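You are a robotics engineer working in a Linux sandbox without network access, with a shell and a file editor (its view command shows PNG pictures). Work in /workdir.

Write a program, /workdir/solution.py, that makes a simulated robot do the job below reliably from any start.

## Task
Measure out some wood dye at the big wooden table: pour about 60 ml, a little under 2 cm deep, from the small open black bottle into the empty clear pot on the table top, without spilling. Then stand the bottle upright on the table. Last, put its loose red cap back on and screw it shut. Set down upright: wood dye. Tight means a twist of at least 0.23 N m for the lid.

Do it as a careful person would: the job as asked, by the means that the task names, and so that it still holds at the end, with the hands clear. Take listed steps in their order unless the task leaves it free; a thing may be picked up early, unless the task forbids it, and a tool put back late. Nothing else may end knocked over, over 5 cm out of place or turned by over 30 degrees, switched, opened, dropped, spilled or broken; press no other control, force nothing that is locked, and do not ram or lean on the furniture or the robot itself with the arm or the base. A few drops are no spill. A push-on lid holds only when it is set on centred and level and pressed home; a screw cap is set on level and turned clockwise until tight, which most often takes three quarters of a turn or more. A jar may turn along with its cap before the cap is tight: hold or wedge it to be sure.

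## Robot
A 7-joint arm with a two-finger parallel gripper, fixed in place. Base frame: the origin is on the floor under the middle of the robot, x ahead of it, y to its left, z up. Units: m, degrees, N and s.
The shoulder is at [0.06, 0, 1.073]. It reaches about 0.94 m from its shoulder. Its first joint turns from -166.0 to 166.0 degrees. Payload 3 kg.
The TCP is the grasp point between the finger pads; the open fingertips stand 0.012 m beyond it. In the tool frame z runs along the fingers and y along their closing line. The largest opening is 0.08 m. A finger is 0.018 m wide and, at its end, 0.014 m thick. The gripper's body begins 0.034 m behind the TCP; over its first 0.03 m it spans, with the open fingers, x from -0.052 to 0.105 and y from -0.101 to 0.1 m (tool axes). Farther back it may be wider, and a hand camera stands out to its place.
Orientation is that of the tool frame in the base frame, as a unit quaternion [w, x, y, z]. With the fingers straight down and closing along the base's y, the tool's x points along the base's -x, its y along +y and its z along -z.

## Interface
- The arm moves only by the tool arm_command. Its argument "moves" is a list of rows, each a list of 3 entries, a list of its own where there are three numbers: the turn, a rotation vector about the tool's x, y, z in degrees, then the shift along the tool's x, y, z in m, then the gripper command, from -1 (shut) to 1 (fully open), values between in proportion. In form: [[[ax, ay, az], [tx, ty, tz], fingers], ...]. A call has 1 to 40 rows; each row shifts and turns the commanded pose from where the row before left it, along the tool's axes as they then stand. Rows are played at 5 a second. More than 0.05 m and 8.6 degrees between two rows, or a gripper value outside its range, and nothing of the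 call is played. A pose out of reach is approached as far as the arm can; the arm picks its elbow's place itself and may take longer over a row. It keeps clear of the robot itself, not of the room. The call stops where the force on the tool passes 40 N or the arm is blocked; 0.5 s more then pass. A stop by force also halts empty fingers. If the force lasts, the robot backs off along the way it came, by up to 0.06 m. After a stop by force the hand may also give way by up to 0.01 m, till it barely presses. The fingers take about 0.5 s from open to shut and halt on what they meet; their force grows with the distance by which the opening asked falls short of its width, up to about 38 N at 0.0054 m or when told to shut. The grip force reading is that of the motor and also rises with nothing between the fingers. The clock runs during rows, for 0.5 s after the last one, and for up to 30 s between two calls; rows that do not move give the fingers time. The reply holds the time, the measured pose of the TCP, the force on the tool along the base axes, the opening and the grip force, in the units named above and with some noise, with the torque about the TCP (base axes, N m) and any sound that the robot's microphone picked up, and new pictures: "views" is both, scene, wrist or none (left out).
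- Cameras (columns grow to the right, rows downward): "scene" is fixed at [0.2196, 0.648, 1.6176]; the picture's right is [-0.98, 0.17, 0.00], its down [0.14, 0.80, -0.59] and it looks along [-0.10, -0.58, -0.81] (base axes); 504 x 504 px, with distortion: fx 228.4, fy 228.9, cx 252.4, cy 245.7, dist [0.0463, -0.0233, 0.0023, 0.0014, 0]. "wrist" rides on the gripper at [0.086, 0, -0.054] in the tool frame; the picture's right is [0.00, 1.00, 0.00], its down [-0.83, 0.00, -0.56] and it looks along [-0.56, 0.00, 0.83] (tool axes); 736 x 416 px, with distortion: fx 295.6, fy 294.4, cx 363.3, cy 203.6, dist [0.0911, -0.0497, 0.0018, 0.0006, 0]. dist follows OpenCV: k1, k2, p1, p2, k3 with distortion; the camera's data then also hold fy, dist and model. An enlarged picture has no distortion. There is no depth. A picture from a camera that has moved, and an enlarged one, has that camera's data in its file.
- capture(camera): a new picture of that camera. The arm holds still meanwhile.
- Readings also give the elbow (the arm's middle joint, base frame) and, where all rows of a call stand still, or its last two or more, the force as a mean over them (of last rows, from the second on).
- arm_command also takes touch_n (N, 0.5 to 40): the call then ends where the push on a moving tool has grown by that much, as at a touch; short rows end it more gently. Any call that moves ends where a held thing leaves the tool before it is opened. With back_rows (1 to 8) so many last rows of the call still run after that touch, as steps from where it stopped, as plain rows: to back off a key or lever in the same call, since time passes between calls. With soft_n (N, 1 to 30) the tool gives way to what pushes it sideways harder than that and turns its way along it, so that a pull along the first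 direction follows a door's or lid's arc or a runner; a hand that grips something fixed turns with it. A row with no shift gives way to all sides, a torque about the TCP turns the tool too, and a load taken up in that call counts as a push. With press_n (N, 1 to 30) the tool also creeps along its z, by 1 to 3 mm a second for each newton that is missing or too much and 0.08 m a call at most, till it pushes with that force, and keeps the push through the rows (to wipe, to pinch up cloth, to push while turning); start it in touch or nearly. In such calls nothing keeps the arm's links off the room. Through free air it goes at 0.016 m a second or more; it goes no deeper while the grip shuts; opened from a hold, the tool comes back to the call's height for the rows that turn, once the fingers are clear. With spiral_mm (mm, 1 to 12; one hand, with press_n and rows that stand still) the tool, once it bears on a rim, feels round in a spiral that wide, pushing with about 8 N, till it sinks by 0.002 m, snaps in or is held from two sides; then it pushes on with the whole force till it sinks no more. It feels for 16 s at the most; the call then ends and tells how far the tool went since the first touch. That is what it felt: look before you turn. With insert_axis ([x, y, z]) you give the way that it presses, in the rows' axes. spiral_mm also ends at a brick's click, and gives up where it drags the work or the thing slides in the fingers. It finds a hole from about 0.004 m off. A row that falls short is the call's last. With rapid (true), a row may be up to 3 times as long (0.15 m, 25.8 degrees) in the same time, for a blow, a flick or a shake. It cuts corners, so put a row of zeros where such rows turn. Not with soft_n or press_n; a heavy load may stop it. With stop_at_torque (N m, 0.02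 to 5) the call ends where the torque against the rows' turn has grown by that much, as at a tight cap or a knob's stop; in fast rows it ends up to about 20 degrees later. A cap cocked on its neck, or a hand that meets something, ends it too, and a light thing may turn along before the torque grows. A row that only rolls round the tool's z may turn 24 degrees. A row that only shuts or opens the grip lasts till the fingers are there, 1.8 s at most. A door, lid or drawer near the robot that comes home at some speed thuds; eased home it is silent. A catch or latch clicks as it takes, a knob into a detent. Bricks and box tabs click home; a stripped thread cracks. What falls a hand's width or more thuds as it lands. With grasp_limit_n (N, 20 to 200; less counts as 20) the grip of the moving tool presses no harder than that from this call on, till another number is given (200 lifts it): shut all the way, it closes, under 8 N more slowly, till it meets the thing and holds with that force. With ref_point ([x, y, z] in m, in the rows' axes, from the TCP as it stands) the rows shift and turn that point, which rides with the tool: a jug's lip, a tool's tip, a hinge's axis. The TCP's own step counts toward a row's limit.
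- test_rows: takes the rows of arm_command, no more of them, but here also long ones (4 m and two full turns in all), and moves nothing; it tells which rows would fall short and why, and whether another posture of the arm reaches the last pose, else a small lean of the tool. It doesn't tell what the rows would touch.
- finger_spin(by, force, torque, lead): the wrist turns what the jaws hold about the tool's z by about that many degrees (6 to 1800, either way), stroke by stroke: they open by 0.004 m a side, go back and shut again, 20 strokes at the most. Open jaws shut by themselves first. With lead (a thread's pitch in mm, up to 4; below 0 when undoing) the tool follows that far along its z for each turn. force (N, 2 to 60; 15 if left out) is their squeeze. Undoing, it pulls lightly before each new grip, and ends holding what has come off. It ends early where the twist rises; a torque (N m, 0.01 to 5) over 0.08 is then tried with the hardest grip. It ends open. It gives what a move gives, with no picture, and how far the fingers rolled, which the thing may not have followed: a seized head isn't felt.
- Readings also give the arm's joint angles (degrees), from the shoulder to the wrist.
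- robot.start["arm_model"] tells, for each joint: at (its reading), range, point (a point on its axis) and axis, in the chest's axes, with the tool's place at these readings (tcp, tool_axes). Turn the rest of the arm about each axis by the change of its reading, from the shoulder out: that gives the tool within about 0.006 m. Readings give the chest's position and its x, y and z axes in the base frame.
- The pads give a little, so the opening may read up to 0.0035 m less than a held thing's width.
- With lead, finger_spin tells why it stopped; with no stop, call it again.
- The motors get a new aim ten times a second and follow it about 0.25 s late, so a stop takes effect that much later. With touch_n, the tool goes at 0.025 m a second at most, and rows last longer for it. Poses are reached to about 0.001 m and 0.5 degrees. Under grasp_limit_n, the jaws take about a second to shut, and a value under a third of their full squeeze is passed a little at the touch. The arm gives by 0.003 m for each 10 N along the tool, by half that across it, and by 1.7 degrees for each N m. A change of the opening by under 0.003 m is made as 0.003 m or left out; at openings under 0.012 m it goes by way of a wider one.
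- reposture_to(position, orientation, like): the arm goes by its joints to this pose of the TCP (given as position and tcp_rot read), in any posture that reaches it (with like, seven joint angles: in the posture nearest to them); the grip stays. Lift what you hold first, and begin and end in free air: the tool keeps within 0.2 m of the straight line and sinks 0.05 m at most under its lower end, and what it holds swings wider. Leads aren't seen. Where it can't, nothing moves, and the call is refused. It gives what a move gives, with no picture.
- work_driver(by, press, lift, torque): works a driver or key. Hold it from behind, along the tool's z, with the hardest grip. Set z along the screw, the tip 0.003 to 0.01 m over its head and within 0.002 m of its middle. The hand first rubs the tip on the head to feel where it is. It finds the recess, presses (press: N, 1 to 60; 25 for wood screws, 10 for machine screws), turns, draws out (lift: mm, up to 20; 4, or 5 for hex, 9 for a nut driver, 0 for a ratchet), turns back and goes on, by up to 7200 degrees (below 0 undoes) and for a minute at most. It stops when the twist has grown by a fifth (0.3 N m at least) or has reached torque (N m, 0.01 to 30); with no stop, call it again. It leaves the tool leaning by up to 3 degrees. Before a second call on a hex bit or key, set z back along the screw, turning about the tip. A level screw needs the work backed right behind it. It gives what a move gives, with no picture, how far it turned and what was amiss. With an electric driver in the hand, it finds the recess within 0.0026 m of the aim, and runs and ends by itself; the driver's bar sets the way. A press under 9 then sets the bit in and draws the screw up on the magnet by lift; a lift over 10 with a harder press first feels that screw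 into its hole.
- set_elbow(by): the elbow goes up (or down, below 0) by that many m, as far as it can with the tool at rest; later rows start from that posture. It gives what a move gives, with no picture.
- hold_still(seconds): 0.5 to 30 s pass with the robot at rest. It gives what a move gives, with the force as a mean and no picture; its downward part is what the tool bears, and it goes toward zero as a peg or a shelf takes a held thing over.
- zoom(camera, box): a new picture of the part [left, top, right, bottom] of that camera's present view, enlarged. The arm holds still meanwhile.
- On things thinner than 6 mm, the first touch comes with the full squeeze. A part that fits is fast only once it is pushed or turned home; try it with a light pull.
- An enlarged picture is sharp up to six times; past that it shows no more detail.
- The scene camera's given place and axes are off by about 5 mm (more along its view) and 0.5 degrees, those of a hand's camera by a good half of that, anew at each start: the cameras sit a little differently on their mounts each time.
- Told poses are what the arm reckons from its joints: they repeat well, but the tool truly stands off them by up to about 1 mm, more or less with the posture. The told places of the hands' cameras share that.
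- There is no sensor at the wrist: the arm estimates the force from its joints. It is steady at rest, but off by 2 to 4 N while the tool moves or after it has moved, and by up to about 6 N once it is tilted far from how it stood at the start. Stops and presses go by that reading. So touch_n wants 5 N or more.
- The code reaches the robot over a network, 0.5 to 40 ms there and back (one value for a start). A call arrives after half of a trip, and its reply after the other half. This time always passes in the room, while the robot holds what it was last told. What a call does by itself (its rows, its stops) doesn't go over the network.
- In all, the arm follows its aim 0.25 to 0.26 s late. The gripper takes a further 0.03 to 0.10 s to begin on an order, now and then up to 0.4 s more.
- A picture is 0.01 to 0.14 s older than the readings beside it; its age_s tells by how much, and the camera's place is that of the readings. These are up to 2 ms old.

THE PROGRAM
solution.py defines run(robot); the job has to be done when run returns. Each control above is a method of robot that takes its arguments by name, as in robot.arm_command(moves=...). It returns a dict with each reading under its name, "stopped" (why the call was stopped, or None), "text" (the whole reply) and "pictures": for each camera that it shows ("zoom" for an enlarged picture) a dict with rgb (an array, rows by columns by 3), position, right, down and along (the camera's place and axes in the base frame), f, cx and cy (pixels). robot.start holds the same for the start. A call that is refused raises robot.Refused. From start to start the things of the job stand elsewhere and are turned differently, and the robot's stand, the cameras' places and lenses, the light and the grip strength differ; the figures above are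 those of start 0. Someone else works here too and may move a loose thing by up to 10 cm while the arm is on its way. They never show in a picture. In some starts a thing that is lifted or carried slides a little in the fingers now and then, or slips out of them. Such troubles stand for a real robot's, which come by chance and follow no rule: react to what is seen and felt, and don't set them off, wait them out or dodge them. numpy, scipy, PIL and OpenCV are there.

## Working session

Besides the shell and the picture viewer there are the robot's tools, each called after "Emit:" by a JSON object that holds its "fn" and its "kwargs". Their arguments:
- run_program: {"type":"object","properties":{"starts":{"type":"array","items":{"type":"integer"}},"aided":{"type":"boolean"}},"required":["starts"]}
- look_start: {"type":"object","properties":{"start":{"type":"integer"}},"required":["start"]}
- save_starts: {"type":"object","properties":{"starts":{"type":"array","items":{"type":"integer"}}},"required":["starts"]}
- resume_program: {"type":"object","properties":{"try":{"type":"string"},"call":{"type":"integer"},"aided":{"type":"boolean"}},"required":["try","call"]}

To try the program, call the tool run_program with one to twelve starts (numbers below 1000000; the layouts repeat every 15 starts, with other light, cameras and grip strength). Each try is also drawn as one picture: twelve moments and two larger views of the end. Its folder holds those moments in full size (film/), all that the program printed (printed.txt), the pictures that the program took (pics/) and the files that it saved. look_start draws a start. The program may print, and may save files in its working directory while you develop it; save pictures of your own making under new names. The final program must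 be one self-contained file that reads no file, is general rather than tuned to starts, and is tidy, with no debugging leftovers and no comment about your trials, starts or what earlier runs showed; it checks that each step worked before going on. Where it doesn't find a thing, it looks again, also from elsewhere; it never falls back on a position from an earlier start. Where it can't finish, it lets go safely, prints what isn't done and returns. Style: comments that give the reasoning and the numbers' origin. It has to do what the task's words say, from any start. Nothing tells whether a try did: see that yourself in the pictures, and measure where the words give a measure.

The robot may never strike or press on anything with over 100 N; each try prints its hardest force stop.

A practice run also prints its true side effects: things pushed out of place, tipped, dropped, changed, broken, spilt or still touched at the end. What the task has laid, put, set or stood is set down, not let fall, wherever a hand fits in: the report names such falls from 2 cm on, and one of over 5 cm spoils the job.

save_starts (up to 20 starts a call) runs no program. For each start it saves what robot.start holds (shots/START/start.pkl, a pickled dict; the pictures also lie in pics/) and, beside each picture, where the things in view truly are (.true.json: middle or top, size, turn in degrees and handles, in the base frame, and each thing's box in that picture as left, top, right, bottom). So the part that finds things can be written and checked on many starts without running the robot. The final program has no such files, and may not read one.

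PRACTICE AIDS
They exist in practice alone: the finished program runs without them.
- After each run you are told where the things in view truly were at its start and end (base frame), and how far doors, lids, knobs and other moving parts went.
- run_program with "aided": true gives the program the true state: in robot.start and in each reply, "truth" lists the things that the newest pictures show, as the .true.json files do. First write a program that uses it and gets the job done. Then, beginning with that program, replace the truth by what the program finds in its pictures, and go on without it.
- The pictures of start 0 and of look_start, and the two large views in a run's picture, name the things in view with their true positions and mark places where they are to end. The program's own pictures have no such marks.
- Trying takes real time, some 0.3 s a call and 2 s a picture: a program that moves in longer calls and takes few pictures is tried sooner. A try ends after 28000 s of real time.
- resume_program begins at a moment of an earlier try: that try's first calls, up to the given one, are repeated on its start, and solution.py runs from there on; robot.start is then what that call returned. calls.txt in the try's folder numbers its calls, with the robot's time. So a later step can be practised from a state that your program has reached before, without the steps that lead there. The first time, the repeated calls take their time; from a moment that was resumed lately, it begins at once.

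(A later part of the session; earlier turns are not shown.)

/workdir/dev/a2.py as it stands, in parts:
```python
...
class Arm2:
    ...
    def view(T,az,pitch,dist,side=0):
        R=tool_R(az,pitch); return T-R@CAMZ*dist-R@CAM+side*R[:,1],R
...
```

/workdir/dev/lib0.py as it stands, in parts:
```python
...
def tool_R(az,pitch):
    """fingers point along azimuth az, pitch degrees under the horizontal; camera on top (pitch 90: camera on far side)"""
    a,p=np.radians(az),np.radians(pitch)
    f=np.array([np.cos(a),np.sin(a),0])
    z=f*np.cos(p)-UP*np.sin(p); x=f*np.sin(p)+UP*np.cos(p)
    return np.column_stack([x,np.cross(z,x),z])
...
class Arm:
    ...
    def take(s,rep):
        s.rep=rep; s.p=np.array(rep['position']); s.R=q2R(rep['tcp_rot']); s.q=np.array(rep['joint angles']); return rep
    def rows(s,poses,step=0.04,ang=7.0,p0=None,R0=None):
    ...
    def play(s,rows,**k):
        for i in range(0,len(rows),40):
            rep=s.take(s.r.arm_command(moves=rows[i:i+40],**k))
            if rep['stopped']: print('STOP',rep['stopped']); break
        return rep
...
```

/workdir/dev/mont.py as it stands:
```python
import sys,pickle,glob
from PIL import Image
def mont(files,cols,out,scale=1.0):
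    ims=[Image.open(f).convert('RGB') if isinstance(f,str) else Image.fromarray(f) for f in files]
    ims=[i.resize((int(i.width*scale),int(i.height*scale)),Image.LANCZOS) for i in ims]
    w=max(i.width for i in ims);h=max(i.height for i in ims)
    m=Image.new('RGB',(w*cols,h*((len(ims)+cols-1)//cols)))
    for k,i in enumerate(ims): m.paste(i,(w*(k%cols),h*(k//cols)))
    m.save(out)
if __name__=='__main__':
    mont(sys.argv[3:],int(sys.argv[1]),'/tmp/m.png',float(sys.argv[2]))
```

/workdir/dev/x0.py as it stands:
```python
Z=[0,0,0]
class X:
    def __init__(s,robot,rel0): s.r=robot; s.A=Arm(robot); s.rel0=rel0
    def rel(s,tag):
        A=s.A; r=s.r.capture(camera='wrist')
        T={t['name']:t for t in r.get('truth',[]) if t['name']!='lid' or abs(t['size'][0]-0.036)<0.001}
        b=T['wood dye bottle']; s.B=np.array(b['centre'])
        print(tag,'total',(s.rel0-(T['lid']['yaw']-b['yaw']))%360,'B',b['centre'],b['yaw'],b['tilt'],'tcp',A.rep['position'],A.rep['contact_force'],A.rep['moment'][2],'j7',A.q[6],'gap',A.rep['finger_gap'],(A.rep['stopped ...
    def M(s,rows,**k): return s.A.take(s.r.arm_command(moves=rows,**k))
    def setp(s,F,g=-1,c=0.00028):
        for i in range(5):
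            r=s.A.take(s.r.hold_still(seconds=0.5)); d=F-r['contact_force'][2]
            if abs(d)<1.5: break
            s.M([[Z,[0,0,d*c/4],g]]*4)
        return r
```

Emit:
{"fn": "resume_program", "kwargs": {"try": "013_start6", "call": 127, "aided": true}}

```text
start 6: the program ran to its end; ended at 228 s after 61 calls; force stops 0; side effects: none; picture: runs/017_start6/film.png
truly, at the start (base frame, m): wood dye bottle middle [0.385, 0.489, 0.944], turned -164.0 degrees; odds pot middle [0.61, 0.272, 0.912], turned -38.0 degrees; main table top [0.896, 0.422, 0.87], turned -45.0 degrees; rag middle [0.285, 0.633, 0.872], its own corners [[0.235, 0.734, 0.871], [0.174, 0.646, 0.871], [0.338, 0.535, 0.871], [0.386, 0.628, 0.871]], 100% lying open; rag middle [0.416, 0.699, 0.895], its own corners [[0.447, 0.665, 0.871], [0.314, 0.646, 0.878], [0.378, 0.633, 0.924], [0.539, 0.688, 0.876]], 16% lying open; lid middle [0.495, 0.396, 0.878], turned -135.0 degrees; release spray can middle [0.58, 0.438, 0.945], turned -165.0 degrees; work cap middle [0.525, 0.805, 1.076]
truly, at the end (base frame, m): wood dye bottle middle [0.411, 0.501, 0.944], turned 158.0 degrees; main table top [0.896, 0.422, 0.87], turned -45.0 degrees; lid middle [0.411, 0.501, 1.014], turned -175.0 degrees; release spray can middle [0.58, 0.438, 0.945], turned -165.0 degrees; rag middle [0.416, 0.699, 0.895], its own corners [[0.447, 0.665, 0.871], [0.314, 0.646, 0.878], [0.378, 0.633, 0.924], [0.539, 0.688, 0.876]], 16% lying open; rag middle [0.285, 0.633, 0.872], its own corners [[0.235, 0.734, 0.871], [0.174, 0.646, 0.871], [0.338, 0.535, 0.871], [0.386, 0.628, 0.871]], 100% lying open; rag middle [0.597, 0.608, 0.892], its own corners [[0.659, 0.553, 0.871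], [0.535, 0.515, 0.871], [0.535, 0.612, 0.878], [0.684, 0.611, 0.877]], 23% lying open; work cap middle [0.525, 0.805, 1.076]; bench vice jaw middle [0.489, 0.872, 1.006], slid to 0.0 (shut -0.014, open 0.036); round file middle [0.817, 0.534, 0.884], turned -50.0 degrees
truly, parts that move: bench vice jaw slides from -14 (shut) to 36 (open) mm: 0 at the start, 0 to 0 on the way, 0 at the end; bench vice screw turns from -1260 (shut) to 3240 (open) degrees: 0 at the start, 0 to 0 on the way, 0 at the end
seated total 243.0 B [0.409, 0.5, 0.944] -167.0 0 tcp [0.409, 0.5002, 1.021] [-1.4, -0.5, 14.1] -0.03 j7 49.3 gap 0.0347 
above total 243.0 B [0.409, 0.499, 0.944] -167.0 0 tcp [0.4082, 0.4999, 1.0405] [0.1, -0.8, -0.1] -0.07 j7 -147.2 gap 0.0116 
down total 243.0 B [0.409, 0.499, 0.944] -167.0 0 tcp [0.4084, 0.4997, 1.0338] [1.0, 0.1, 1.2] -0.01 j7 -146.5 gap 0.0116 stopped in row 11: the force on the tool changed by as much 
F18 total 248.0 B [0.411, 0.5, 0.944] 175.0 0 tcp [0.4097, 0.5004, 1.0335] [0.2, -1.4, 16.1] 0.09 j7 -123.3 gap 0.0116 
   T 0.12
F35 total 255.0 B [0.411, 0.501, 0.944] 159.0 0 tcp [0.4104, 0.5016, 1.0332] [1.0, -1.2, 33.1] 0.17 j7 -100.0 gap 0.0116 
   T 0.16
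ready total 255.0 B [0.411, 0.501, 0.944] 158.0 0 tcp [0.4091, 0.4997, 1.0361] [1.2, -1.0, -0.6] -0.27 j7 -99.9 gap 0.0 
time: 226.1
position: [0.4091, 0.4998, 1.0361]
tcp_rot: [0.001, 0.983, -0.181, -0.001]
contact_force: [1.2, -1.0, -0.6]
moment: [0.2, 0.14, -0.27]
finger_gap: 0.0
finger_force: 32.8
joint angles: [32.8, 13.4, 23.9, 107.6, -6.1, 60.3, -99.9]
elbow: [0.1648, 0.1081, 1.3628]
chest position: [0.0001, 0.0001, 1.0729]
chest axes: [[1.0, 0.0, 0.0], [0.0, 1.0, 0.0], [0.0, 0.0, 1.0]]
turned: 0.0
stopped: shut, and nothing is held
driver total 255.0 B [0.411, 0.501, 0.944] 158.0 0 tcp [0.4091, 0.4998, 1.0361] [1.2, -1.0, -0.6] -0.27 j7 -99.9 gap 0.0 shut, and nothing is held
end total 255.0 B [0.411, 0.501, 0.944] 158.0 0 tcp [0.4087, 0.4996, 1.1161] [1.0, 0.3, -0.5] -0.13 j7 -101.1 gap 0.0
```

```bash
cd /workdir; cat > dev/e12.py <<'E'
def run(robot):
    x=X(robot,282); M=x.M; A=x.A
    M([[[0,0,4],Z,-1]]*5); x.rel('seated')
    x.setp(1); M([[Z,Z,0.3]]); M([[[0,0,-20],Z,0.3]]*6); M([[Z,Z,-1]]); x.rel('ready')
    x.setp(30)
    r=A.take(robot.finger_spin(by=60,force=60,torque=0.35,lead=4)); print(r['text'][-200:]); x.rel('spin')
    x.setp(0,0.3); M([[Z,Z,-1]]); x.rel('ready')
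    try:
        r=A.take(robot.work_driver(by=40,press=50,lift=0,torque=0.4)); print(r['text'][-300:]); x.rel('driver')
    except robot.Refused as e: print('refused',e)
    M([[Z,Z,0.5]]); M([[Z,[0,0,-0.02],0.5]]*4); x.rel('end')
E
cat dev/lib0.py dev/x0.py dev/e12.py > solution.py
```

```text
(no output)
```

Emit:
{"fn": "resume_program", "kwargs": {"try": "013_start6", "call": 127, "aided": true}}

```text
start 6: the program ran to its end; ended at 258 s after 36 calls; force stops 0; side effects: none; picture: runs/018_start6/film.png
truly, at the start (base frame, m): wood dye bottle middle [0.385, 0.489, 0.944], turned -164.0 degrees; odds pot middle [0.61, 0.272, 0.912], turned -38.0 degrees; main table top [0.896, 0.422, 0.87], turned -45.0 degrees; rag middle [0.285, 0.633, 0.872], its own corners [[0.235, 0.734, 0.871], [0.174, 0.646, 0.871], [0.338, 0.535, 0.871], [0.386, 0.628, 0.871]], 100% lying open; rag middle [0.416, 0.699, 0.895], its own corners [[0.447, 0.665, 0.871], [0.314, 0.646, 0.878], [0.378, 0.633, 0.924], [0.539, 0.688, 0.876]], 16% lying open; lid middle [0.495, 0.396, 0.878], turned -135.0 degrees; release spray can middle [0.58, 0.438, 0.945], turned -165.0 degrees; work cap middle [0.525, 0.805, 1.076]
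truly, at the end (base frame, m): wood dye bottle middle [0.399, 0.486, 0.944], turned -112.0 degrees; main table top [0.896, 0.422, 0.87], turned -45.0 degrees; lid middle [0.399, 0.486, 1.014], turned -73.0 degrees; rag middle [0.416, 0.699, 0.895], its own corners [[0.447, 0.665, 0.871], [0.314, 0.646, 0.878], [0.378, 0.633, 0.924], [0.539, 0.688, 0.876]], 16% lying open; rag middle [0.285, 0.633, 0.872], its own corners [[0.235, 0.734, 0.871], [0.174, 0.646, 0.871], [0.338, 0.535, 0.871], [0.386, 0.628, 0.871]], 100% lying open; rag middle [0.597, 0.608, 0.892], its own corners [[0.659, 0.553, 0.871], [0.535, 0.515, 0.871], [0.535, 0.612, 0.878], [0.684, 0.611, 0.877]], 23% lying open; work cap middle [0.525, 0.805, 1.076]; bench vice jaw middle [0.489, 0.872, 1.006], slid to 0.0 (shut -0.014, open 0.036); round file middle [0.817, 0.534, 0.884], turned -50.0 degrees; sanding block middle [0.785, 0.417, 0.886], turned -40.0 degrees
truly, parts that move: bench vice jaw slides from -14 (shut) to 36 (open) mm: 0 at the start, 0 to 0 on the way, 0 at the end; bench vice screw turns from -1260 (shut) to 3240 (open) degrees: 0 at the start, 0 to 0 on the way, 0 at the end
seated total 242.0 B [0.409, 0.5, 0.944] -167.0 0 tcp [0.4089, 0.5004, 1.021] [-1.0, -0.1, 14.6] 0.0 j7 49.3 gap 0.0347 
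ready total 243.0 B [0.409, 0.499, 0.944] -167.0 0 tcp [0.4088, 0.4997, 1.0207] [-0.4, -0.6, -0.6] -0.13 j7 -67.8 gap 0.0343 
5.8, 109.1, -4.4, 58.0, -9.1]
elbow: [0.1611, 0.1151, 1.3619]
chest position: [-0.0001, -0.0001, 1.0732]
chest axes: [[1.0, 0.0, 0.0], [0.0, 1.0, 0.0], [0.0, 0.0, 1.0]]
fingers rolled: 60.0
strokes: 1
spin total 243.0 B [0.408, 0.498, 0.944] 133.0 0 tcp [0.4081, 0.4989, 1.02] [1.6, -0.7, 0.1] -0.02 j7 -9.1 gap 0.0524 
ready total 243.0 B [0.408, 0.498, 0.944] 133.0 0 tcp [0.4081, 0.4989, 1.02] [1.3, -0.7, 0.2] -0.02 j7 -9.1 gap 0.0343 
14, 0.11, -0.15]
finger_gap: 0.0343
finger_force: 43.0
joint angles: [26.2, 17.0, 31.3, 105.6, -8.6, 64.6, -121.1]
elbow: [0.1841, 0.109, 1.355]
chest position: [-0.0001, -0.0001, 1.0732]
chest axes: [[1.0, 0.0, 0.0], [0.0, 1.0, 0.0], [0.0, 0.0, 1.0]]
turned: 0.0
stopped: the bit has found no recess
driver total 243.0 B [0.403, 0.49, 0.946] -112.0 5 tcp [0.4069, 0.4949, 1.0213] [0.9, -0.2, 0.0] -0.15 j7 -121.1 gap 0.0343 the bit has found no recess
end total 243.0 B [0.399, 0.486, 0.944] -112.0 0 tcp [0.4113, 0.4993, 1.1004] [1.2, -0.8, -0.2] -0.15 j7 -122.3 gap 0.0604
```

```bash
cd /workdir; cat > dev/e12.py <<'E'
def run(robot):
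    x=X(robot,282); M=x.M; A=x.A
    def regrip():
        x.setp(0.5); M([[Z,Z,0.3]]); d=A.q[6]+195; n=int(d/20)+1
        M([[[0,0,-d/n],Z,0.3]]*n); M([[Z,Z,-1]])
    x.setp(35); M([[[0,0,4],Z,-1]]*10); x.rel('seated'); regrip()
    D=[]
    for k in range(14):
        x.setp(34); r=M([[[0,0,2],Z,-1]]*4); d=[r['moment'][2]]+[robot.hold_still(seconds=0.5)['moment'][2] for i in range(5)]
        robot.hold_still(seconds=2); D.append(np.array(d)-robot.hold_still(seconds=1)['moment'][2])
    print('decay',np.round(np.mean(D,0),3),np.round(np.std(D,0),3)); regrip()
    for thr in [0.18,0.22,0.26,0.30,0.34]:
        n=0
        for k in range(6):
            x.setp(34); M([[[0,0,1],Z,-1]]); robot.hold_still(seconds=3); r=M([[[0,0,1.5],Z,-1]]*3,stop_at_torque=thr); n+=bool(r['stopped'])
        print('loaded',thr,n)
    x.rel('end'); x.setp(0.5); M([[Z,Z,0.5]]); M([[Z,[0,0,-0.02],0.5]]*2); M([[[0,0,-20],Z,0.5]]*7)
    for thr in [0.03,0.06,0.09,0.12]:
        n=0
        for k in range(6):
            M([[[0,0,1],Z,0.5]]); robot.hold_still(seconds=1); r=M([[[0,0,1.5],Z,0.5]]*3,stop_at_torque=thr); n+=bool(r['stopped'])
        print('free',thr,n)
E
cat dev/lib0.py dev/x0.py dev/e12.py > solution.py
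```

```text
(no output)
```

Emit:
{"fn": "resume_program", "kwargs": {"try": "013_start6", "call": 127, "aided": true}}

```text
start 6: the program ran to its end; ended at 906 s after 574 calls; force stops 2, the hardest at 40 N; side effects: none; picture: runs/019_start6/film.png
truly, at the start (base frame, m): wood dye bottle middle [0.385, 0.489, 0.944], turned -164.0 degrees; odds pot middle [0.61, 0.272, 0.912], turned -38.0 degrees; main table top [0.896, 0.422, 0.87], turned -45.0 degrees; rag middle [0.285, 0.633, 0.872], its own corners [[0.235, 0.734, 0.871], [0.174, 0.646, 0.871], [0.338, 0.535, 0.871], [0.386, 0.628, 0.871]], 100% lying open; rag middle [0.416, 0.699, 0.895], its own corners [[0.447, 0.665, 0.871], [0.314, 0.646, 0.878], [0.378, 0.633, 0.924], [0.539, 0.688, 0.876]], 16% lying open; lid middle [0.495, 0.396, 0.878], turned -135.0 degrees; release spray can middle [0.58, 0.438, 0.945], turned -165.0 degrees; work cap middle [0.525, 0.805, 1.076]
truly, at the end (base frame, m): wood dye bottle middle [0.449, 0.541, 0.944], turned -46.0 degrees; main table top [0.896, 0.422, 0.87], turned -45.0 degrees; lid middle [0.449, 0.541, 1.014], turned -19.0 degrees; release spray can middle [0.58, 0.438, 0.945], turned -165.0 degrees; rag middle [0.416, 0.699, 0.895], its own corners [[0.447, 0.665, 0.871], [0.314, 0.646, 0.878], [0.378, 0.633, 0.924], [0.539, 0.688, 0.876]], 16% lying open; rag middle [0.597, 0.608, 0.892], its own corners [[0.659, 0.553, 0.871], [0.535, 0.515, 0.871], [0.535, 0.612, 0.878], [0.684, 0.611, 0.877]], 23% lying open; rag middle [0.285, 0.633, 0.872], its own corners [[0.235, 0.734, 0.871], [0.174, 0.646, 0.871], [0.338, 0.535, 0.871], [0.386, 0.628, 0.871]], 100% lying open; work cap middle [0.525, 0.805,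 1.076]; bench vice jaw middle [0.489, 0.872, 1.006], slid to 0.0 (shut -0.014, open 0.036); round file middle [0.817, 0.534, 0.884], turned -50.0 degrees; sanding block middle [0.785, 0.417, 0.886], turned -40.0 degrees; bench vice screw middle [0.417, 0.944, 0.954], turned to 0.0 degrees (shut -1260.0, open 3240.0)
truly, parts that move: bench vice jaw slides from -14 (shut) to 36 (open) mm: 0 at the start, 0 to 0 on the way, 0 at the end; bench vice screw turns from -1260 (shut) to 3240 (open) degrees: 0 at the start, 0 to 0 on the way, 0 at the end
seated total 253.0 B [0.411, 0.502, 0.944] -176.0 0 tcp [0.4102, 0.5018, 1.0207] [1.6, -0.7, 32.2] 0.06 j7 69.3 gap 0.0347 
decay [0.163 0.076 0.029 0.016 0.006 0.002] [0.033 0.031 0.024 0.01  0.008 0.006]
loaded 0.18 6
loaded 0.22 5
loaded 0.26 2
loaded 0.3 1
loaded 0.34 0
end total 255.0 B [0.45, 0.54, 0.944] -45.0 0 tcp [0.4487, 0.5408, 1.0153] [1.0, -4.9, 33.3] 0.17 j7 -71.8 gap 0.0354 
free 0.03 5
free 0.06 2
free 0.09 4
free 0.12 3
```

```bash
cd /workdir; cat > dev/e12.py <<'E'
def run(robot):
    x=X(robot,282); M=x.M; A=x.A; g=-0.7
    x.setp(35); M([[[0,0,4],Z,-1]]*10); x.rel('seated'); x.setp(1); M([[Z,Z,0.3]])
    def again():
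        M([[Z,[0,0,-0.01],A.grip]]*2); x.rel('');  A.grip=g
        d=A.q[6]+195; n=int(d/20)+1; M([[[0,0,-d/n],Z,g]]*n)
        az=np.degrees(np.arctan2(A.R[1,0],A.R[0,0]))
        A.play(A.rows([(np.r_[x.B[:2],1.040],tool_R(az,90))]))
        M([[Z,[0,0,0.001],g]]*25,touch_n=6)
    A.grip=0.3
    for F,thr in [(33,0.25),(5,0.12),(19,0.18),(33,0.25),(5,0.12),(19,0.18)]:
        again(); S=[]
        for k in range(16):
            x.setp(F,g); M([[[0,0,1.5],Z,g]]); f=robot.hold_still(seconds=2.5)['contact_force'][2]; r=M([[[0,0,2],Z,g]]*3,stop_at_torque=float(thr))
            thr=max(0.02,thr+(0.02 if r['stopped'] else -0.02)); S.append(round(thr*100))
        print('F',F,S,np.mean(S[3:]))
    M([[Z,[0,0,-0.02],g]]*2)
E
cat dev/lib0.py dev/x0.py dev/e12.py > solution.py
```

```text
(no output)
```

Emit:
{"fn": "resume_program", "kwargs": {"try": "013_start6", "call": 127, "aided": true}}

```text
start 6: the program ran to its end; ended at 1270 s after 827 calls; force stops 0; side effects: none; picture: runs/020_start6/film.png
truly, at the start (base frame, m): wood dye bottle middle [0.385, 0.489, 0.944], turned -164.0 degrees; odds pot middle [0.61, 0.272, 0.912], turned -38.0 degrees; main table top [0.896, 0.422, 0.87], turned -45.0 degrees; rag middle [0.285, 0.633, 0.872], its own corners [[0.235, 0.734, 0.871], [0.174, 0.646, 0.871], [0.338, 0.535, 0.871], [0.386, 0.628, 0.871]], 100% lying open; rag middle [0.416, 0.699, 0.895], its own corners [[0.447, 0.665, 0.871], [0.314, 0.646, 0.878], [0.378, 0.633, 0.924], [0.539, 0.688, 0.876]], 16% lying open; lid middle [0.495, 0.396, 0.878], turned -135.0 degrees; release spray can middle [0.58, 0.438, 0.945], turned -165.0 degrees; work cap middle [0.525, 0.805, 1.076]
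truly, at the end (base frame, m): wood dye bottle middle [0.433, 0.584, 0.944], turned 96.0 degrees; lid middle [0.433, 0.584, 1.014], turned 124.0 degrees; rag middle [0.416, 0.699, 0.895], its own corners [[0.447, 0.665, 0.871], [0.314, 0.646, 0.878], [0.378, 0.633, 0.924], [0.539, 0.688, 0.876]], 16% lying open; rag middle [0.597, 0.608, 0.892], its own corners [[0.659, 0.553, 0.871], [0.535, 0.515, 0.871], [0.535, 0.612, 0.878], [0.684, 0.611, 0.877]], 23% lying open; work cap middle [0.525, 0.805, 1.076]; rag middle [0.285, 0.633, 0.872], its own corners [[0.235, 0.734, 0.871], [0.174, 0.646, 0.871], [0.338, 0.535, 0.871], [0.386, 0.628, 0.871]], 100% lying open; bench vice jaw middle [0.489, 0.872, 1.006], slid to 0.0 (shut -0.014, open 0.036); bench vice screw middle [0.417, 0.944, 0.954], turned to 0.0 degrees (shut -1260.0, open 3240.0); round file middle [0.817, 0.534, 0.884], turned -50.0 degrees
truly, parts that move: bench vice jaw slides from -14 (shut) to 36 (open) mm: 0 at the start, 0 to 0 on the way, 0 at the end; bench vice screw turns from -1260 (shut) to 3240 (open) degrees: 0 at the start, 0 to 0 on the way, 0 at the end
seated total 254.0 B [0.411, 0.502, 0.944] -175.0 0 tcp [0.4106, 0.5015, 1.0208] [1.5, 0.1, 31.9] 0.07 j7 69.2 gap 0.0347 
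 total 255.0 B [0.409, 0.5, 0.944] -175.0 0 tcp [0.4087, 0.4997, 1.0397] [0.8, -0.6, -0.4] -0.4 j7 69.0 gap 0.0517 
F 33 [27, 25, 27, 25, 27, 25, 23, 25, 23, 25, 27, 29, 27, 29, 27, 29] 26.23076923076923
 total 254.0 B [0.419, 0.527, 0.944] 120.0 0 tcp [0.4241, 0.5173, 1.0523] [0.7, 0.0, -0.1] -0.24 j7 -90.0 gap 0.0116 
F 5 [10, 8, 6, 8, 6, 4, 2, 4, 6, 4, 6, 8, 10, 8, 10, 8] 6.461538461538462
 total 254.0 B [0.418, 0.532, 0.944] 44.0 0 tcp [0.4202, 0.5278, 1.0515] [0.2, -1.2, -0.5] -0.07 j7 -100.1 gap 0.0116 
F 19 [16, 14, 16, 14, 12, 14, 16, 18, 20, 18, 20, 22, 20, 18, 20, 22] 18.0
 total 255.0 B [0.423, 0.548, 0.944] -34.0 0 tcp [0.4226, 0.5436, 1.0533] [0.6, 0.4, 0.6] -0.03 j7 -100.6 gap 0.0116 
F 33 [27, 29, 27, 29, 27, 29, 31, 29, 27, 25, 23, 25, 23, 21, 23, 21] 25.615384615384617
 total 255.0 B [0.428, 0.57, 0.944] -91.0 0 tcp [0.4337, 0.5632, 1.0386] [0.9, -0.5, 0.1] -0.06 j7 -98.5 gap 0.0116 
F 5 [10, 12, 10, 8, 6, 8, 10, 8, 10, 8, 6, 8, 10, 8, 10, 12] 8.615384615384615
 total 255.0 B [0.43, 0.571, 0.944] 177.0 0 tcp [0.4287, 0.5702, 1.0539] [1.1, -0.5, 0.5] -0.19 j7 -101.3 gap 0.0116 
F 19 [20, 18, 16, 14, 16, 18, 16, 14, 12, 10, 12, 14, 16, 14, 16, 14] 14.307692307692308
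```

```bash
cd /workdir; cat > dev/e12.py <<'E'
def run(robot):
    x=X(robot,282); M=x.M; A=x.A; g=-0.7
    M([[[0,0,4],Z,-1]]*5); x.rel('seated'); x.setp(1); M([[Z,Z,0.3]]); A.grip=0.3
    def again():
        M([[Z,[0,0,-0.01],A.grip]]*2); x.rel('  lifted');  A.grip=g
        d=A.q[6]+150; n=int(abs(d)/20)+1; M([[[0,0,-d/n],Z,g]]*n)
        az=np.degrees(np.arctan2(A.R[1,0],A.R[0,0]))
        A.play(A.rows([(np.r_[x.B[:2],1.040],tool_R(az,90))]))
        M([[Z,[0,0,0.001],g]]*25,touch_n=6)
    for dz in [0.0005,0.001,0.0015,0.002,0.003]:
        again(); x.setp(20,g)
        r=M([[[0,0,6],[0,0,dz],g]]*int(0.012/dz)); print(r['stopped']); x.rel('ramp %s'%dz)
    M([[Z,[0,0,-0.02],g]]*2); x.rel('end')
E
cat dev/lib0.py dev/x0.py dev/e12.py > solution.py
```

```text
(no output)
```

Emit:
{"fn": "resume_program", "kwargs": {"try": "013_start6", "call": 127, "aided": true}}

```text
start 6: the program ran to its end; ended at 270 s after 98 calls; force stops 1, the hardest at 41 N; side effects: none; picture: runs/021_start6/film.png
truly, at the start (base frame, m): wood dye bottle middle [0.385, 0.489, 0.944], turned -164.0 degrees; odds pot middle [0.61, 0.272, 0.912], turned -38.0 degrees; main table top [0.896, 0.422, 0.87], turned -45.0 degrees; rag middle [0.285, 0.633, 0.872], its own corners [[0.235, 0.734, 0.871], [0.174, 0.646, 0.871], [0.338, 0.535, 0.871], [0.386, 0.628, 0.871]], 100% lying open; rag middle [0.416, 0.699, 0.895], its own corners [[0.447, 0.665, 0.871], [0.314, 0.646, 0.878], [0.378, 0.633, 0.924], [0.539, 0.688, 0.876]], 16% lying open; lid middle [0.495, 0.396, 0.878], turned -135.0 degrees; release spray can middle [0.58, 0.438, 0.945], turned -165.0 degrees; work cap middle [0.525, 0.805, 1.076]
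truly, at the end (base frame, m): wood dye bottle middle [0.4, 0.505, 0.944], turned 139.0 degrees; main table top [0.896, 0.422, 0.87], turned -45.0 degrees; lid middle [0.4, 0.505, 1.014], turned 164.0 degrees; rag middle [0.416, 0.699, 0.895], its own corners [[0.447, 0.665, 0.871], [0.314, 0.646, 0.878], [0.378, 0.633, 0.924], [0.539, 0.688, 0.876]], 16% lying open; rag middle [0.285, 0.633, 0.872], its own corners [[0.235, 0.734, 0.871], [0.174, 0.646, 0.871], [0.338, 0.535, 0.871], [0.386, 0.628, 0.871]], 100% lying open; rag middle [0.597, 0.608, 0.892], its own corners [[0.659, 0.553, 0.871], [0.535, 0.515, 0.871], [0.535, 0.612, 0.878], [0.684, 0.611, 0.877]], 23% lying open; work cap middle [0.525, 0.805, 1.076]; bench vice jaw middle [0.489, 0.872, 1.006], slid to 0.0 (shut -0.014, open 0.036); round file middle [0.817, 0.534, 0.884], turned -50.0 degrees; sanding block middle [0.785, 0.417, 0.886], turned -40.0 degrees
truly, parts that move: bench vice jaw slides from -14 (shut) to 36 (open) mm: 0 at the start, 0 to 0 on the way, 0 at the end; bench vice screw turns from -1260 (shut) to 3240 (open) degrees: 0 at the start, 0 to 0 on the way, 0 at the end
seated total 242.0 B [0.409, 0.5, 0.944] -167.0 0 tcp [0.4089, 0.5004, 1.021] [-1.0, -0.1, 14.6] 0.0 j7 49.3 gap 0.0347 
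  lifted total 243.0 B [0.409, 0.499, 0.944] -167.0 0 tcp [0.4086, 0.5, 1.0408] [0.9, 0.3, 0.5] -0.19 j7 49.4 gap 0.0517 
None
ramp 0.0005 total 256.0 B [0.412, 0.502, 0.944] 64.0 0 tcp [0.4117, 0.5021, 1.0329] [-0.1, -1.1, 37.7] 0.09 j7 -5.6 gap 0.0116 
  lifted total 256.0 B [0.412, 0.501, 0.944] 64.0 1 tcp [0.4101, 0.4995, 1.0339] [1.8, 1.0, 4.9] -0.14 j7 -5.5 gap 0.0116 
None
ramp 0.001 total 256.0 B [0.41, 0.506, 0.944] 132.0 0 tcp [0.4126, 0.5035, 1.0329] [0.7, -2.7, 38.7] 0.18 j7 -76.7 gap 0.0116 
  lifted total 257.0 B [0.41, 0.505, 0.944] 132.0 1 tcp [0.4117, 0.5012, 1.0338] [0.8, 0.3, 5.9] -0.13 j7 -76.6 gap 0.0117 
None
ramp 0.0015 total 257.0 B [0.405, 0.507, 0.944] 145.0 0 tcp [0.4122, 0.5068, 1.0332] [0.3, -0.5, 38.6] 0.14 j7 -100.9 gap 0.0116 
  lifted total 256.0 B [0.405, 0.506, 0.944] 144.0 1 tcp [0.411, 0.5051, 1.0337] [1.8, 0.9, 6.4] -0.11 j7 -100.4 gap 0.0117 
None
ramp 0.002 total 257.0 B [0.4, 0.506, 0.944] 147.0 0 tcp [0.4058, 0.5091, 1.0332] [-1.0, -0.1, 38.3] 0.15 j7 -113.4 gap 0.0116 
  lifted total 256.0 B [0.4, 0.504, 0.944] 146.0 1 tcp [0.405, 0.5063, 1.034] [-0.1, 1.1, 6.5] -0.11 j7 -113.4 gap 0.0117 
stopped in row 4: the force on the tool passed its limit at 41 N (the readings are from after the stop); the commanded pose is now the measured one
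ramp 0.003 total 257.0 B [0.4, 0.505, 0.944] 139.0 0 tcp [0.402, 0.5075, 1.0336] [0.9, -1.4, 5.5] -0.05 j7 -127.4 gap 0.0116 stopped in row 4: the force on the tool passed its limit at 
end total 257.0 B [0.4, 0.505, 0.944] 139.0 0 tcp [0.4016, 0.5065, 1.0722] [1.8, 0.1, 0.4] -0.15 j7 -128.3 gap 0.0116
```

```bash
cd /workdir; cat > dev/p0.py <<'E'
import numpy as np, cv2, pickle, glob, sys
from scipy.optimize import least_squares
from scipy.spatial.transform import Rotation
from scipy import ndimage
sys.path.insert(0,'/workdir/dev')
from mont import mont
np.set_printoptions(suppress=True,linewidth=170,precision=2)
UP=np.array([0,0,1.])
def unit(v):
    v=np.asarray(v,float); return v/np.linalg.norm(v)
class View:
    def __init__(self,picture,mount=None):
        self.picture=picture; self.rgb=picture['rgb']
        self.focal=np.array([picture['f'],picture.get('fy',picture['f'])]); self.centre=np.array([picture['cx'],picture['cy']])
        self.dist=np.array(picture.get('dist',np.zeros(5)),float)
        told=np.column_stack([picture['right'],picture['down'],picture['along']])
        mount=np.zeros(6) if mount is None else mount
        self.eye=np.array(picture['position'])+told@mount[:3]
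        self.axes=told@Rotation.from_rotvec(mount[3:]).as_matrix()
    def project(self,points):
        local=(np.asarray(points)-self.eye)@self.axes
        depth=np.maximum(local[...,2],1e-3); x,y=local[...,0]/depth,local[...,1]/depth
        k1,k2,p1,p2,k3=self.dist; r2=np.minimum(x*x+y*y,2.5); g=1+r2*(k1+r2*(k2+r2*k3))
        return np.stack([x*g+2*p1*x*y+p2*(r2+2*x*x),y*g+p1*(r2+2*y*y)+2*p2*x*y],-1)*self.focal+self.centre
    def rays(self,pixels):
        flat=(np.asarray(pixels,float).reshape(-1,1,2)-self.centre)/self.focal
        if self.dist.any(): flat=cv2.undistortPointsIter(flat,np.eye(3),self.dist,None,None,(cv2.TERM_CRITERIA_COUNT,15,0))
        return np.column_stack([flat[:,0],np.ones(len(flat))])@self.axes.T
    def at_height(self,rays,z):
        return self.eye+rays*((z-self.eye[2])/rays[:,2])[:,None]
    def sample(self,image,points):
        uv=self.project(points).astype(np.float32)
        return cv2.remap(image,uv[...,0],uv[...,1],cv2.INTER_LINEAR,borderValue=(np.nan,)*3)
def redness(rgb):
    r,g,b=cv2.split(cv2.GaussianBlur(rgb.astype(np.float32),(0,0),0.7))
    return (r-np.maximum(g,b)-1.5*np.maximum(g-b,0))/(r+25)
def logs(pat='01[23]_*'):
    for f in sorted(glob.glob('/workdir/runs/%s/log.pkl'%pat)):
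        yield f.split('/')[-2],{r['tag']:r for r in pickle.load(open(f,'rb'))}
E
cat > /tmp/a.py <<'E'
import sys; sys.path.insert(0,'/workdir/dev')
from p0 import *
ims=[]
for n,D in logs():
    if n[-2:] in('t1','t3','t6','27'):
        for im in [D['s0']['pic']['rgb'],D['c1']['z']['collar']['rgb'],D['c2']['z']['cap']['rgb']]:
            r=redness(im); o=im.copy(); 
            for th,c in [(0.25,(0,255,255)),(0.4,(0,255,0))]:
                cs,_=cv2.findContours((r>th).astype(np.uint8),cv2.RETR_LIST,cv2.CHAIN_APPROX_NONE); cv2.drawContours(o,cs,-1,c,1)
            ims.append(o)
        print(n,np.percentile(r[r>0.3],[10,50,90]))
mont(ims,3,'/tmp/m.png',0.75)
E
python3 /tmp/a.py
```

```text
012_start1 [0.34 0.38 0.52]
013_start27 [0.35 0.37 0.55]
013_start3 [0.32 0.36 0.48]
013_start6 [0.36 0.39 0.58]
```

View /tmp/m.png

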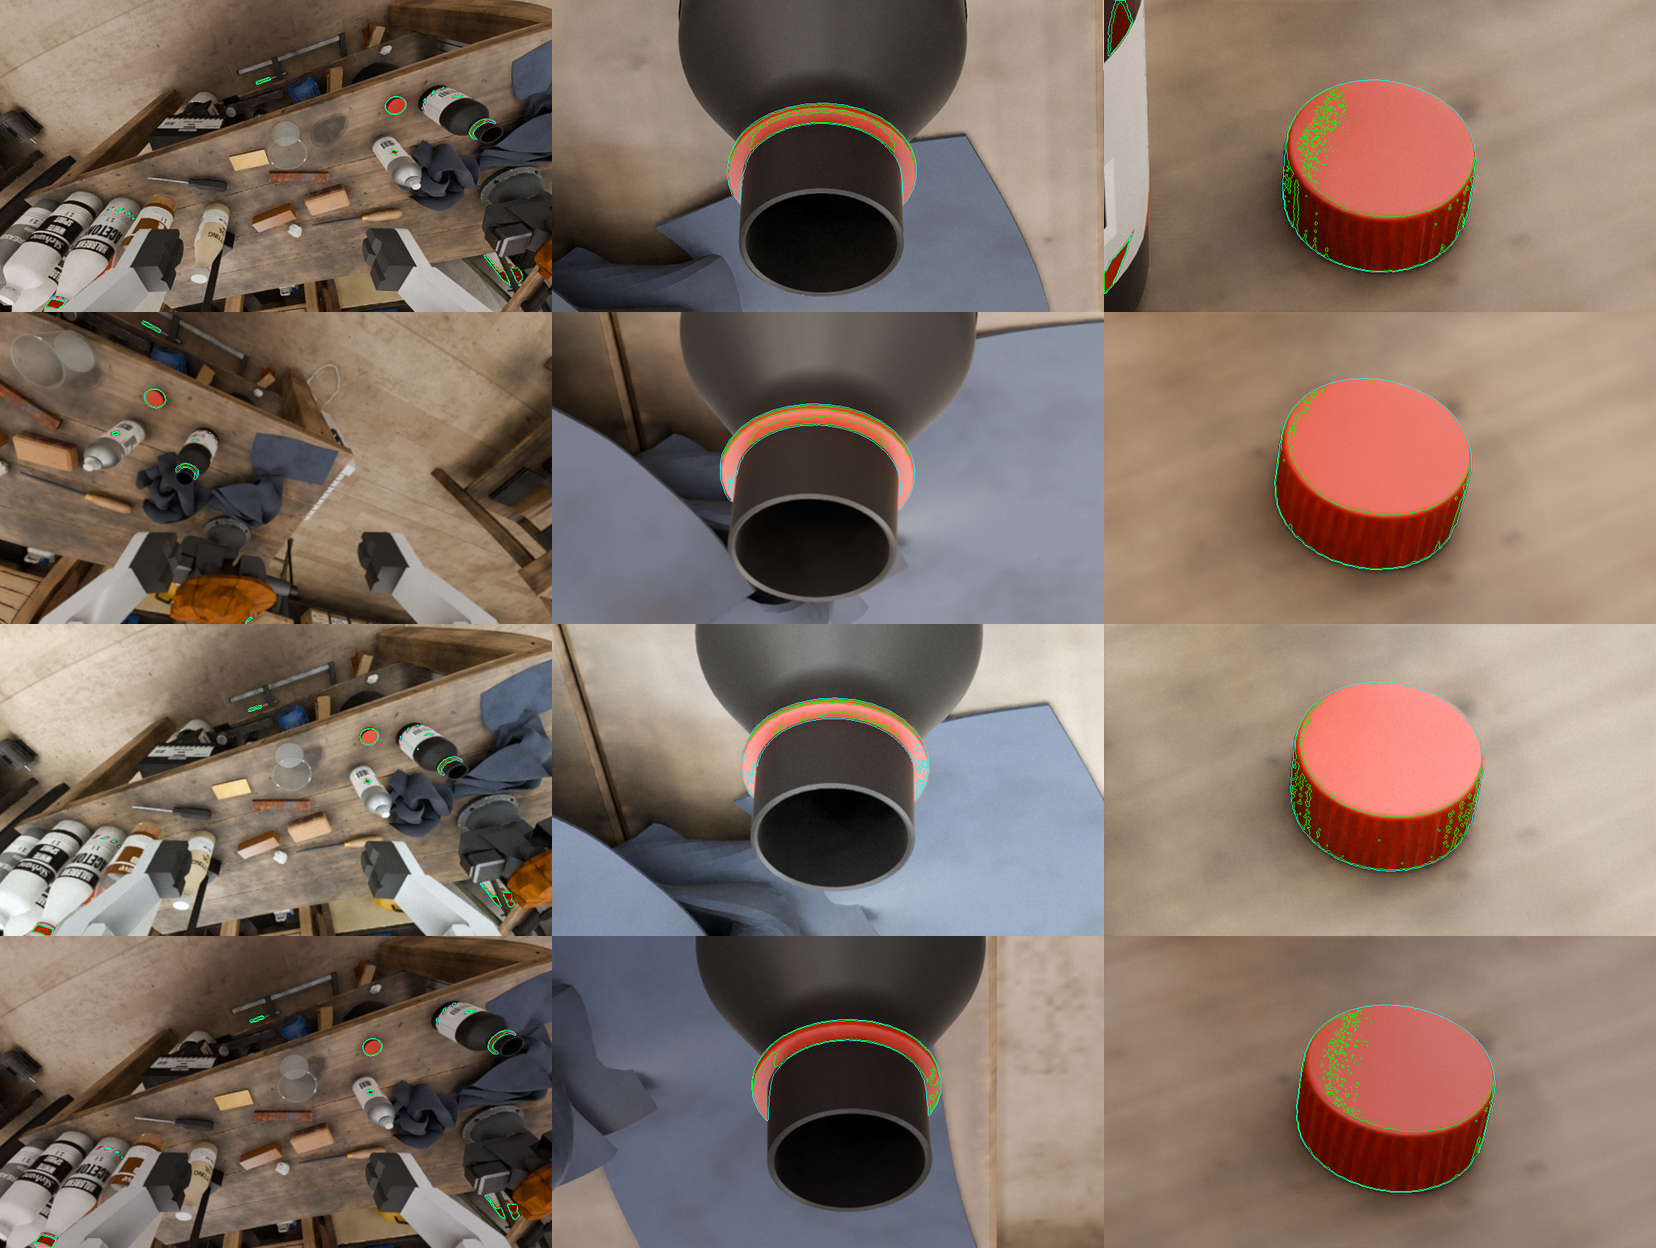

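```bash
cd /workdir; cat >> dev/p0.py <<'E'
def red_regions(view,least=12):
    mask=(redness(view.rgb)>0.18).astype(np.uint8)
    contours,_=cv2.findContours(mask,cv2.RETR_EXTERNAL,cv2.CHAIN_APPROX_NONE)
    return [c for c in contours if len(c)>=least]
def outline(view,contour):
    hull=cv2.convexHull(contour); pts=contour[:,0].astype(float); h,w=view.rgb.shape[:2]
    pts=pts[::max(1,len(pts)//200)]
    keep=[cv2.pointPolygonTest(hull,tuple(p),True)<1.5 and 1<p[0]<w-2 and 1<p[1]<h-2 for p in pts]
    return pts[keep]
def miss(view,pixels,centre,radius,half):
    rays=view.rays(pixels)
    a=view.at_height(rays,centre[2]+half)[:,:2]-centre[:2]; b=view.at_height(rays,centre[2]-half)[:,:2]-centre[:2]
    ab=b-a; t=np.clip(-(a*ab).sum(1)/((ab*ab).sum(1)+1e-12),0,1); near=a+ab*t[:,None]
    d=np.linalg.norm(near,axis=1); n=near/(d[:,None]+1e-9)
    u=rays/np.linalg.norm(rays,axis=1)[:,None]
    shrink=np.abs(u[:,2])/np.sqrt(u[:,2]**2+((n*u[:,:2]).sum(1))**2)
    return (d-radius)*shrink
E
cat > /tmp/a.py <<'E'
import sys; sys.path.insert(0,'/workdir/dev')
from p0 import *
allo=[]
for n,D in logs():
    obs=[]
    for tag in ['c0','c1','t1','c2','pre']:
        for k,z in D[tag]['z'].items():
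            if k=='pot': continue
            v=View(z); T=D[tag]['truth']; c=np.array(T['lid']['centre']) if k=='cap' else np.array(T['wood dye bottle']['centre'])+[0,0,0.057]
            uv=v.project(c); cs=red_regions(v,100)
            if not cs: print(n,tag,k,'none'); continue
            cc=min(cs,key=lambda q:np.linalg.norm(q[:,0].mean(0)-uv)); 
            obs.append((k,z,outline(v,cc),c,tag))
    allo.append((n,obs))
def res(x,obs,shape):
    out=[]
    for k,z,px,c,tag in obs:
        v=View(z,x[:6])
        out.append(miss(v,px,np.r_[x[6:8],x[10]+shape[2]],shape[0],shape[1]) if k=='cap' else miss(v,px,np.r_[x[8:10],x[10]+shape[5]],shape[3],shape[4]))
    return out
def x0(obs): return np.r_[np.zeros(6),[o for o in obs if o[0]=='cap'][0][3][:2],[o for o in obs if o[0]=='collar'][0][3][:2],0.87]
def prior(x): return np.r_[x[:3]/0.003,x[3:6]/0.006]*0.001
shape=np.array([0.018,0.008,0.008,0.018,0.001,0.131])
X=[x0(o) for n,o in allo]
f=lambda y:np.concatenate([np.r_[np.concatenate(res(y[6+11*i:17+11*i],o,y[:6])),prior(y[6+11*i:17+11*i]),(y[16+11*i]-0.87)*3] for i,(n,o) in enumerate(allo)])
y=least_squares(f,np.r_[shape,np.concatenate(X)],loss='soft_l1',f_scale=0.0002,x_scale=0.001,max_nfev=25).x
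shape=y[:6]; print('shape',shape*1000)
for n,o in allo:
    x=least_squares(lambda x:np.r_[np.concatenate(res(x,o,shape)),prior(x)],x0(o),loss='soft_l1',f_scale=0.0002,x_scale=0.001).x
    print(n,'t',x[:3]*1000,'w',np.degrees(x[3:6]),'err',(x-x0(o))[6:]*1000,'rms',np.array([np.sqrt(np.mean(r**2)) for r in res(x,o,shape)])*1000)
E
time python3 /tmp/a.py
```

```text
shape [ 17.92   7.3    6.35  18.02   0.61 129.8 ]
012_start1 t [ 0.11 -2.88  4.37] w [-0.08  0.08  0.24] err [0.99 1.68 1.01 1.35 0.03] rms [0.09 0.12 0.16 0.16 0.09 0.08 0.15 0.14 0.09]
012_start12 t [ 3.21 -0.39  0.95] w [ 0.22 -0.21  0.21] err [-0.9  -1.03 -0.83 -1.14 -0.04] rms [0.18 0.1  0.09 0.17 0.22 0.11 0.1  0.14 0.11]
013_start2 t [ 2.79 -0.44  6.42] w [ 0.29 -0.26 -0.05] err [ 2.45  1.11  2.21  0.9  -0.16] rms [0.17 0.15 0.15 0.27 0.12 0.1  0.46 0.24 0.16]
013_start27 t [0.74 0.27 2.26] w [0.02 0.2  0.  ] err [0.65 0.36 0.98 0.64 0.87] rms [0.12 0.15 0.13 0.18 0.24 0.23 0.24 0.15 0.28]
013_start3 t [-1.47  0.43 -1.53] w [-0.11  0.01  0.04] err [0.48 0.66 0.91 0.48 0.83] rms [0.09 0.1  0.1  0.15 0.12 0.14 0.13 0.11 0.13]
013_start4 t [1.91 0.14 0.41] w [ 0.18  0.32 -0.23] err [0.78 0.59 0.65 0.6  0.59] rms [0.19 0.17 0.26 0.31 0.12 0.09 0.16 0.36 0.11]
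013_start5 t [-0.29  3.43  3.1 ] w [-0.05 -0.19  0.29] err [ 0.45  1.44  1.32  1.64 -0.44] rms [0.17 0.22 0.36 0.38 0.13 0.14 0.59 0.37 0.4 ]
013_start6 t [-2.73  1.08  2.53] w [ 0.   -0.18 -0.01] err [-0.23  2.35 -0.    1.54 -0.83] rms [0.17 0.11 0.16 0.1  0.23 0.24 0.15 0.31 0.25]
real	0m12.818s
user	0m16.852s
sys	0m0.320s
```

```bash
cd /workdir; cat >> dev/p0.py <<'E'
def grey(view): return cv2.cvtColor(view.rgb,cv2.COLOR_RGB2GRAY).astype(np.float32)
def plan_grid(middle,half,cell,z,along=(1,0)):
    a=np.r_[unit(along[:2]),0]; b=np.cross(UP,a)
    i,j=np.meshgrid(np.arange(-half[0],half[0],cell),np.arange(-half[1],half[1],cell))
    return np.r_[middle[:2],z]+i[...,None]*a+j[...,None]*b
def ring_kernel(radius,cell):
    n=int(radius/cell)+3; y,x=np.mgrid[-n:n+1,-n:n+1]; r=np.hypot(x,y)+1e-9
    w=np.exp(-0.5*((r-radius/cell)/0.6)**2); return (w/w.sum()).astype(np.float32),(x/r).astype(np.float32),(y/r).astype(np.float32)
def pot_votes(view,grid,cell):
    light=np.log(view.rgb.astype(np.float32)[...,1:].mean(2)+20)
    def flat(dz):
        im=view.sample(light,grid+[0,0,dz]); return cv2.GaussianBlur(im,(0,0),0.8)
    im=flat(0.003); gx,gy=cv2.Sobel(im,-1,1,0)/8,cv2.Sobel(im,-1,0,1)/8; s=np.hypot(gx,gy)+0.008
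    w,cx,cy=ring_kernel(0.032,cell); F=lambda a,k:cv2.filter2D(np.nan_to_num(a),-1,k)
    floor=-F(gx/s,w*cx)-F(gy/s,w*cy)
    im=flat(0.084); xx,yy,xy=cv2.Sobel(im,-1,2,0)/4,cv2.Sobel(im,-1,0,2)/4,cv2.Sobel(im,-1,1,1)/4; s=np.sqrt(xx*xx+yy*yy+2*xy*xy)+0.008
    w,cx,cy=ring_kernel(0.039,cell)
    rim=-F(xx/s,w*cx*cx)-F(yy/s,w*cy*cy)-F(xy/s,2*w*cx*cy)
    return floor,rim
E
cat > /tmp/a.py <<'E'
import sys; sys.path.insert(0,'/workdir/dev')
from p0 import *
import time
for n,D in logs():
    T=D['t3']['truth']; P=np.array(T['odds pot']['centre']); B=np.array(T['wood dye bottle']['centre'])
    cell=0.0015; grid=plan_grid(B,(0.55,0.55),cell,0.87); Fs=0;Rs=0; t=time.time(); per=[]
    near=np.linalg.norm(grid[...,:2]-P[:2],axis=2)<0.012
    for tag in ['t0','t1','t2','t3']:
        f,r=pot_votes(View(D[tag]['pic']),grid,cell); per.append((f[near].max(),r[near].max(),f[~near].max(),r[~near].max()))
        k=np.ones((5,5)); Fs=Fs+cv2.GaussianBlur(cv2.dilate(f,k),(0,0),1)/4; Rs=Rs+cv2.GaussianBlur(cv2.dilate(r,k),(0,0),1)/4
    S=Fs+Rs; i=np.unravel_index(S.argmax(),S.shape); far=np.linalg.norm(grid[...,:2]-P[:2],axis=2)>0.02
    print(n,(grid[i]-P)[:2]*1000,'best %.2f (%.2f %.2f) other %.2f (%.2f %.2f)'%(S.max(),Fs[i],Rs[i],S[far].max(),Fs[far].max(),Rs[far].max()),np.array(per).T.ravel(),round(time.time()-t,1))
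E
python3 /tmp/a.py
```

```text
012_start1 [-0.5  1.5] best 1.41 (0.85 0.57) other 0.63 (0.53 0.32) [0.79 0.87 0.86 0.87 0.47 0.49 0.67 0.66 0.55 0.54 0.62 0.76 0.41 0.41 0.37 0.33] 0.7
012_start12 [-1.5  1. ] best 1.46 (0.87 0.59) other 0.69 (0.54 0.37) [0.77 0.88 0.91 0.92 0.54 0.52 0.62 0.68 0.6  0.58 0.59 0.64 0.38 0.43 0.41 0.41] 0.7
013_start2 [ 1.5 -0.5] best 1.57 (0.87 0.70) other 0.69 (0.52 0.38) [0.83 0.88 0.89 0.9  0.72 0.7  0.69 0.75 0.57 0.62 0.6  0.72 0.4  0.49 0.36 0.35] 0.6
013_start27 [1.5 2.5] best 1.54 (0.86 0.68) other 0.68 (0.52 0.39) [0.76 0.88 0.91 0.91 0.6  0.66 0.71 0.75 0.59 0.59 0.59 0.62 0.36 0.48 0.39 0.43] 0.7
013_start3 [1.5 1. ] best 1.35 (0.89 0.46) other 0.64 (0.52 0.34) [0.84 0.9  0.9  0.91 0.4  0.44 0.5  0.54 0.54 0.57 0.61 0.63 0.39 0.42 0.42 0.38] 0.7
013_start4 [-3.   3.5] best 1.34 (0.89 0.45) other 0.64 (0.50 0.35) [0.87 0.9  0.91 0.89 0.33 0.47 0.52 0.52 0.61 0.58 0.68 0.79 0.39 0.49 0.38 0.42] 0.7
013_start5 [4.5 3. ] best 1.50 (0.88 0.62) other 0.65 (0.51 0.33) [0.85 0.88 0.89 0.9  0.56 0.57 0.68 0.68 0.56 0.55 0.66 0.79 0.34 0.45 0.41 0.39] 0.7
013_start6 [ 3.5 -0. ] best 1.47 (0.88 0.59) other 0.66 (0.51 0.37) [0.82 0.9  0.89 0.9  0.61 0.57 0.63 0.58 0.58 0.57 0.59 0.65 0.43 0.48 0.37 0.4 ] 0.7
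```

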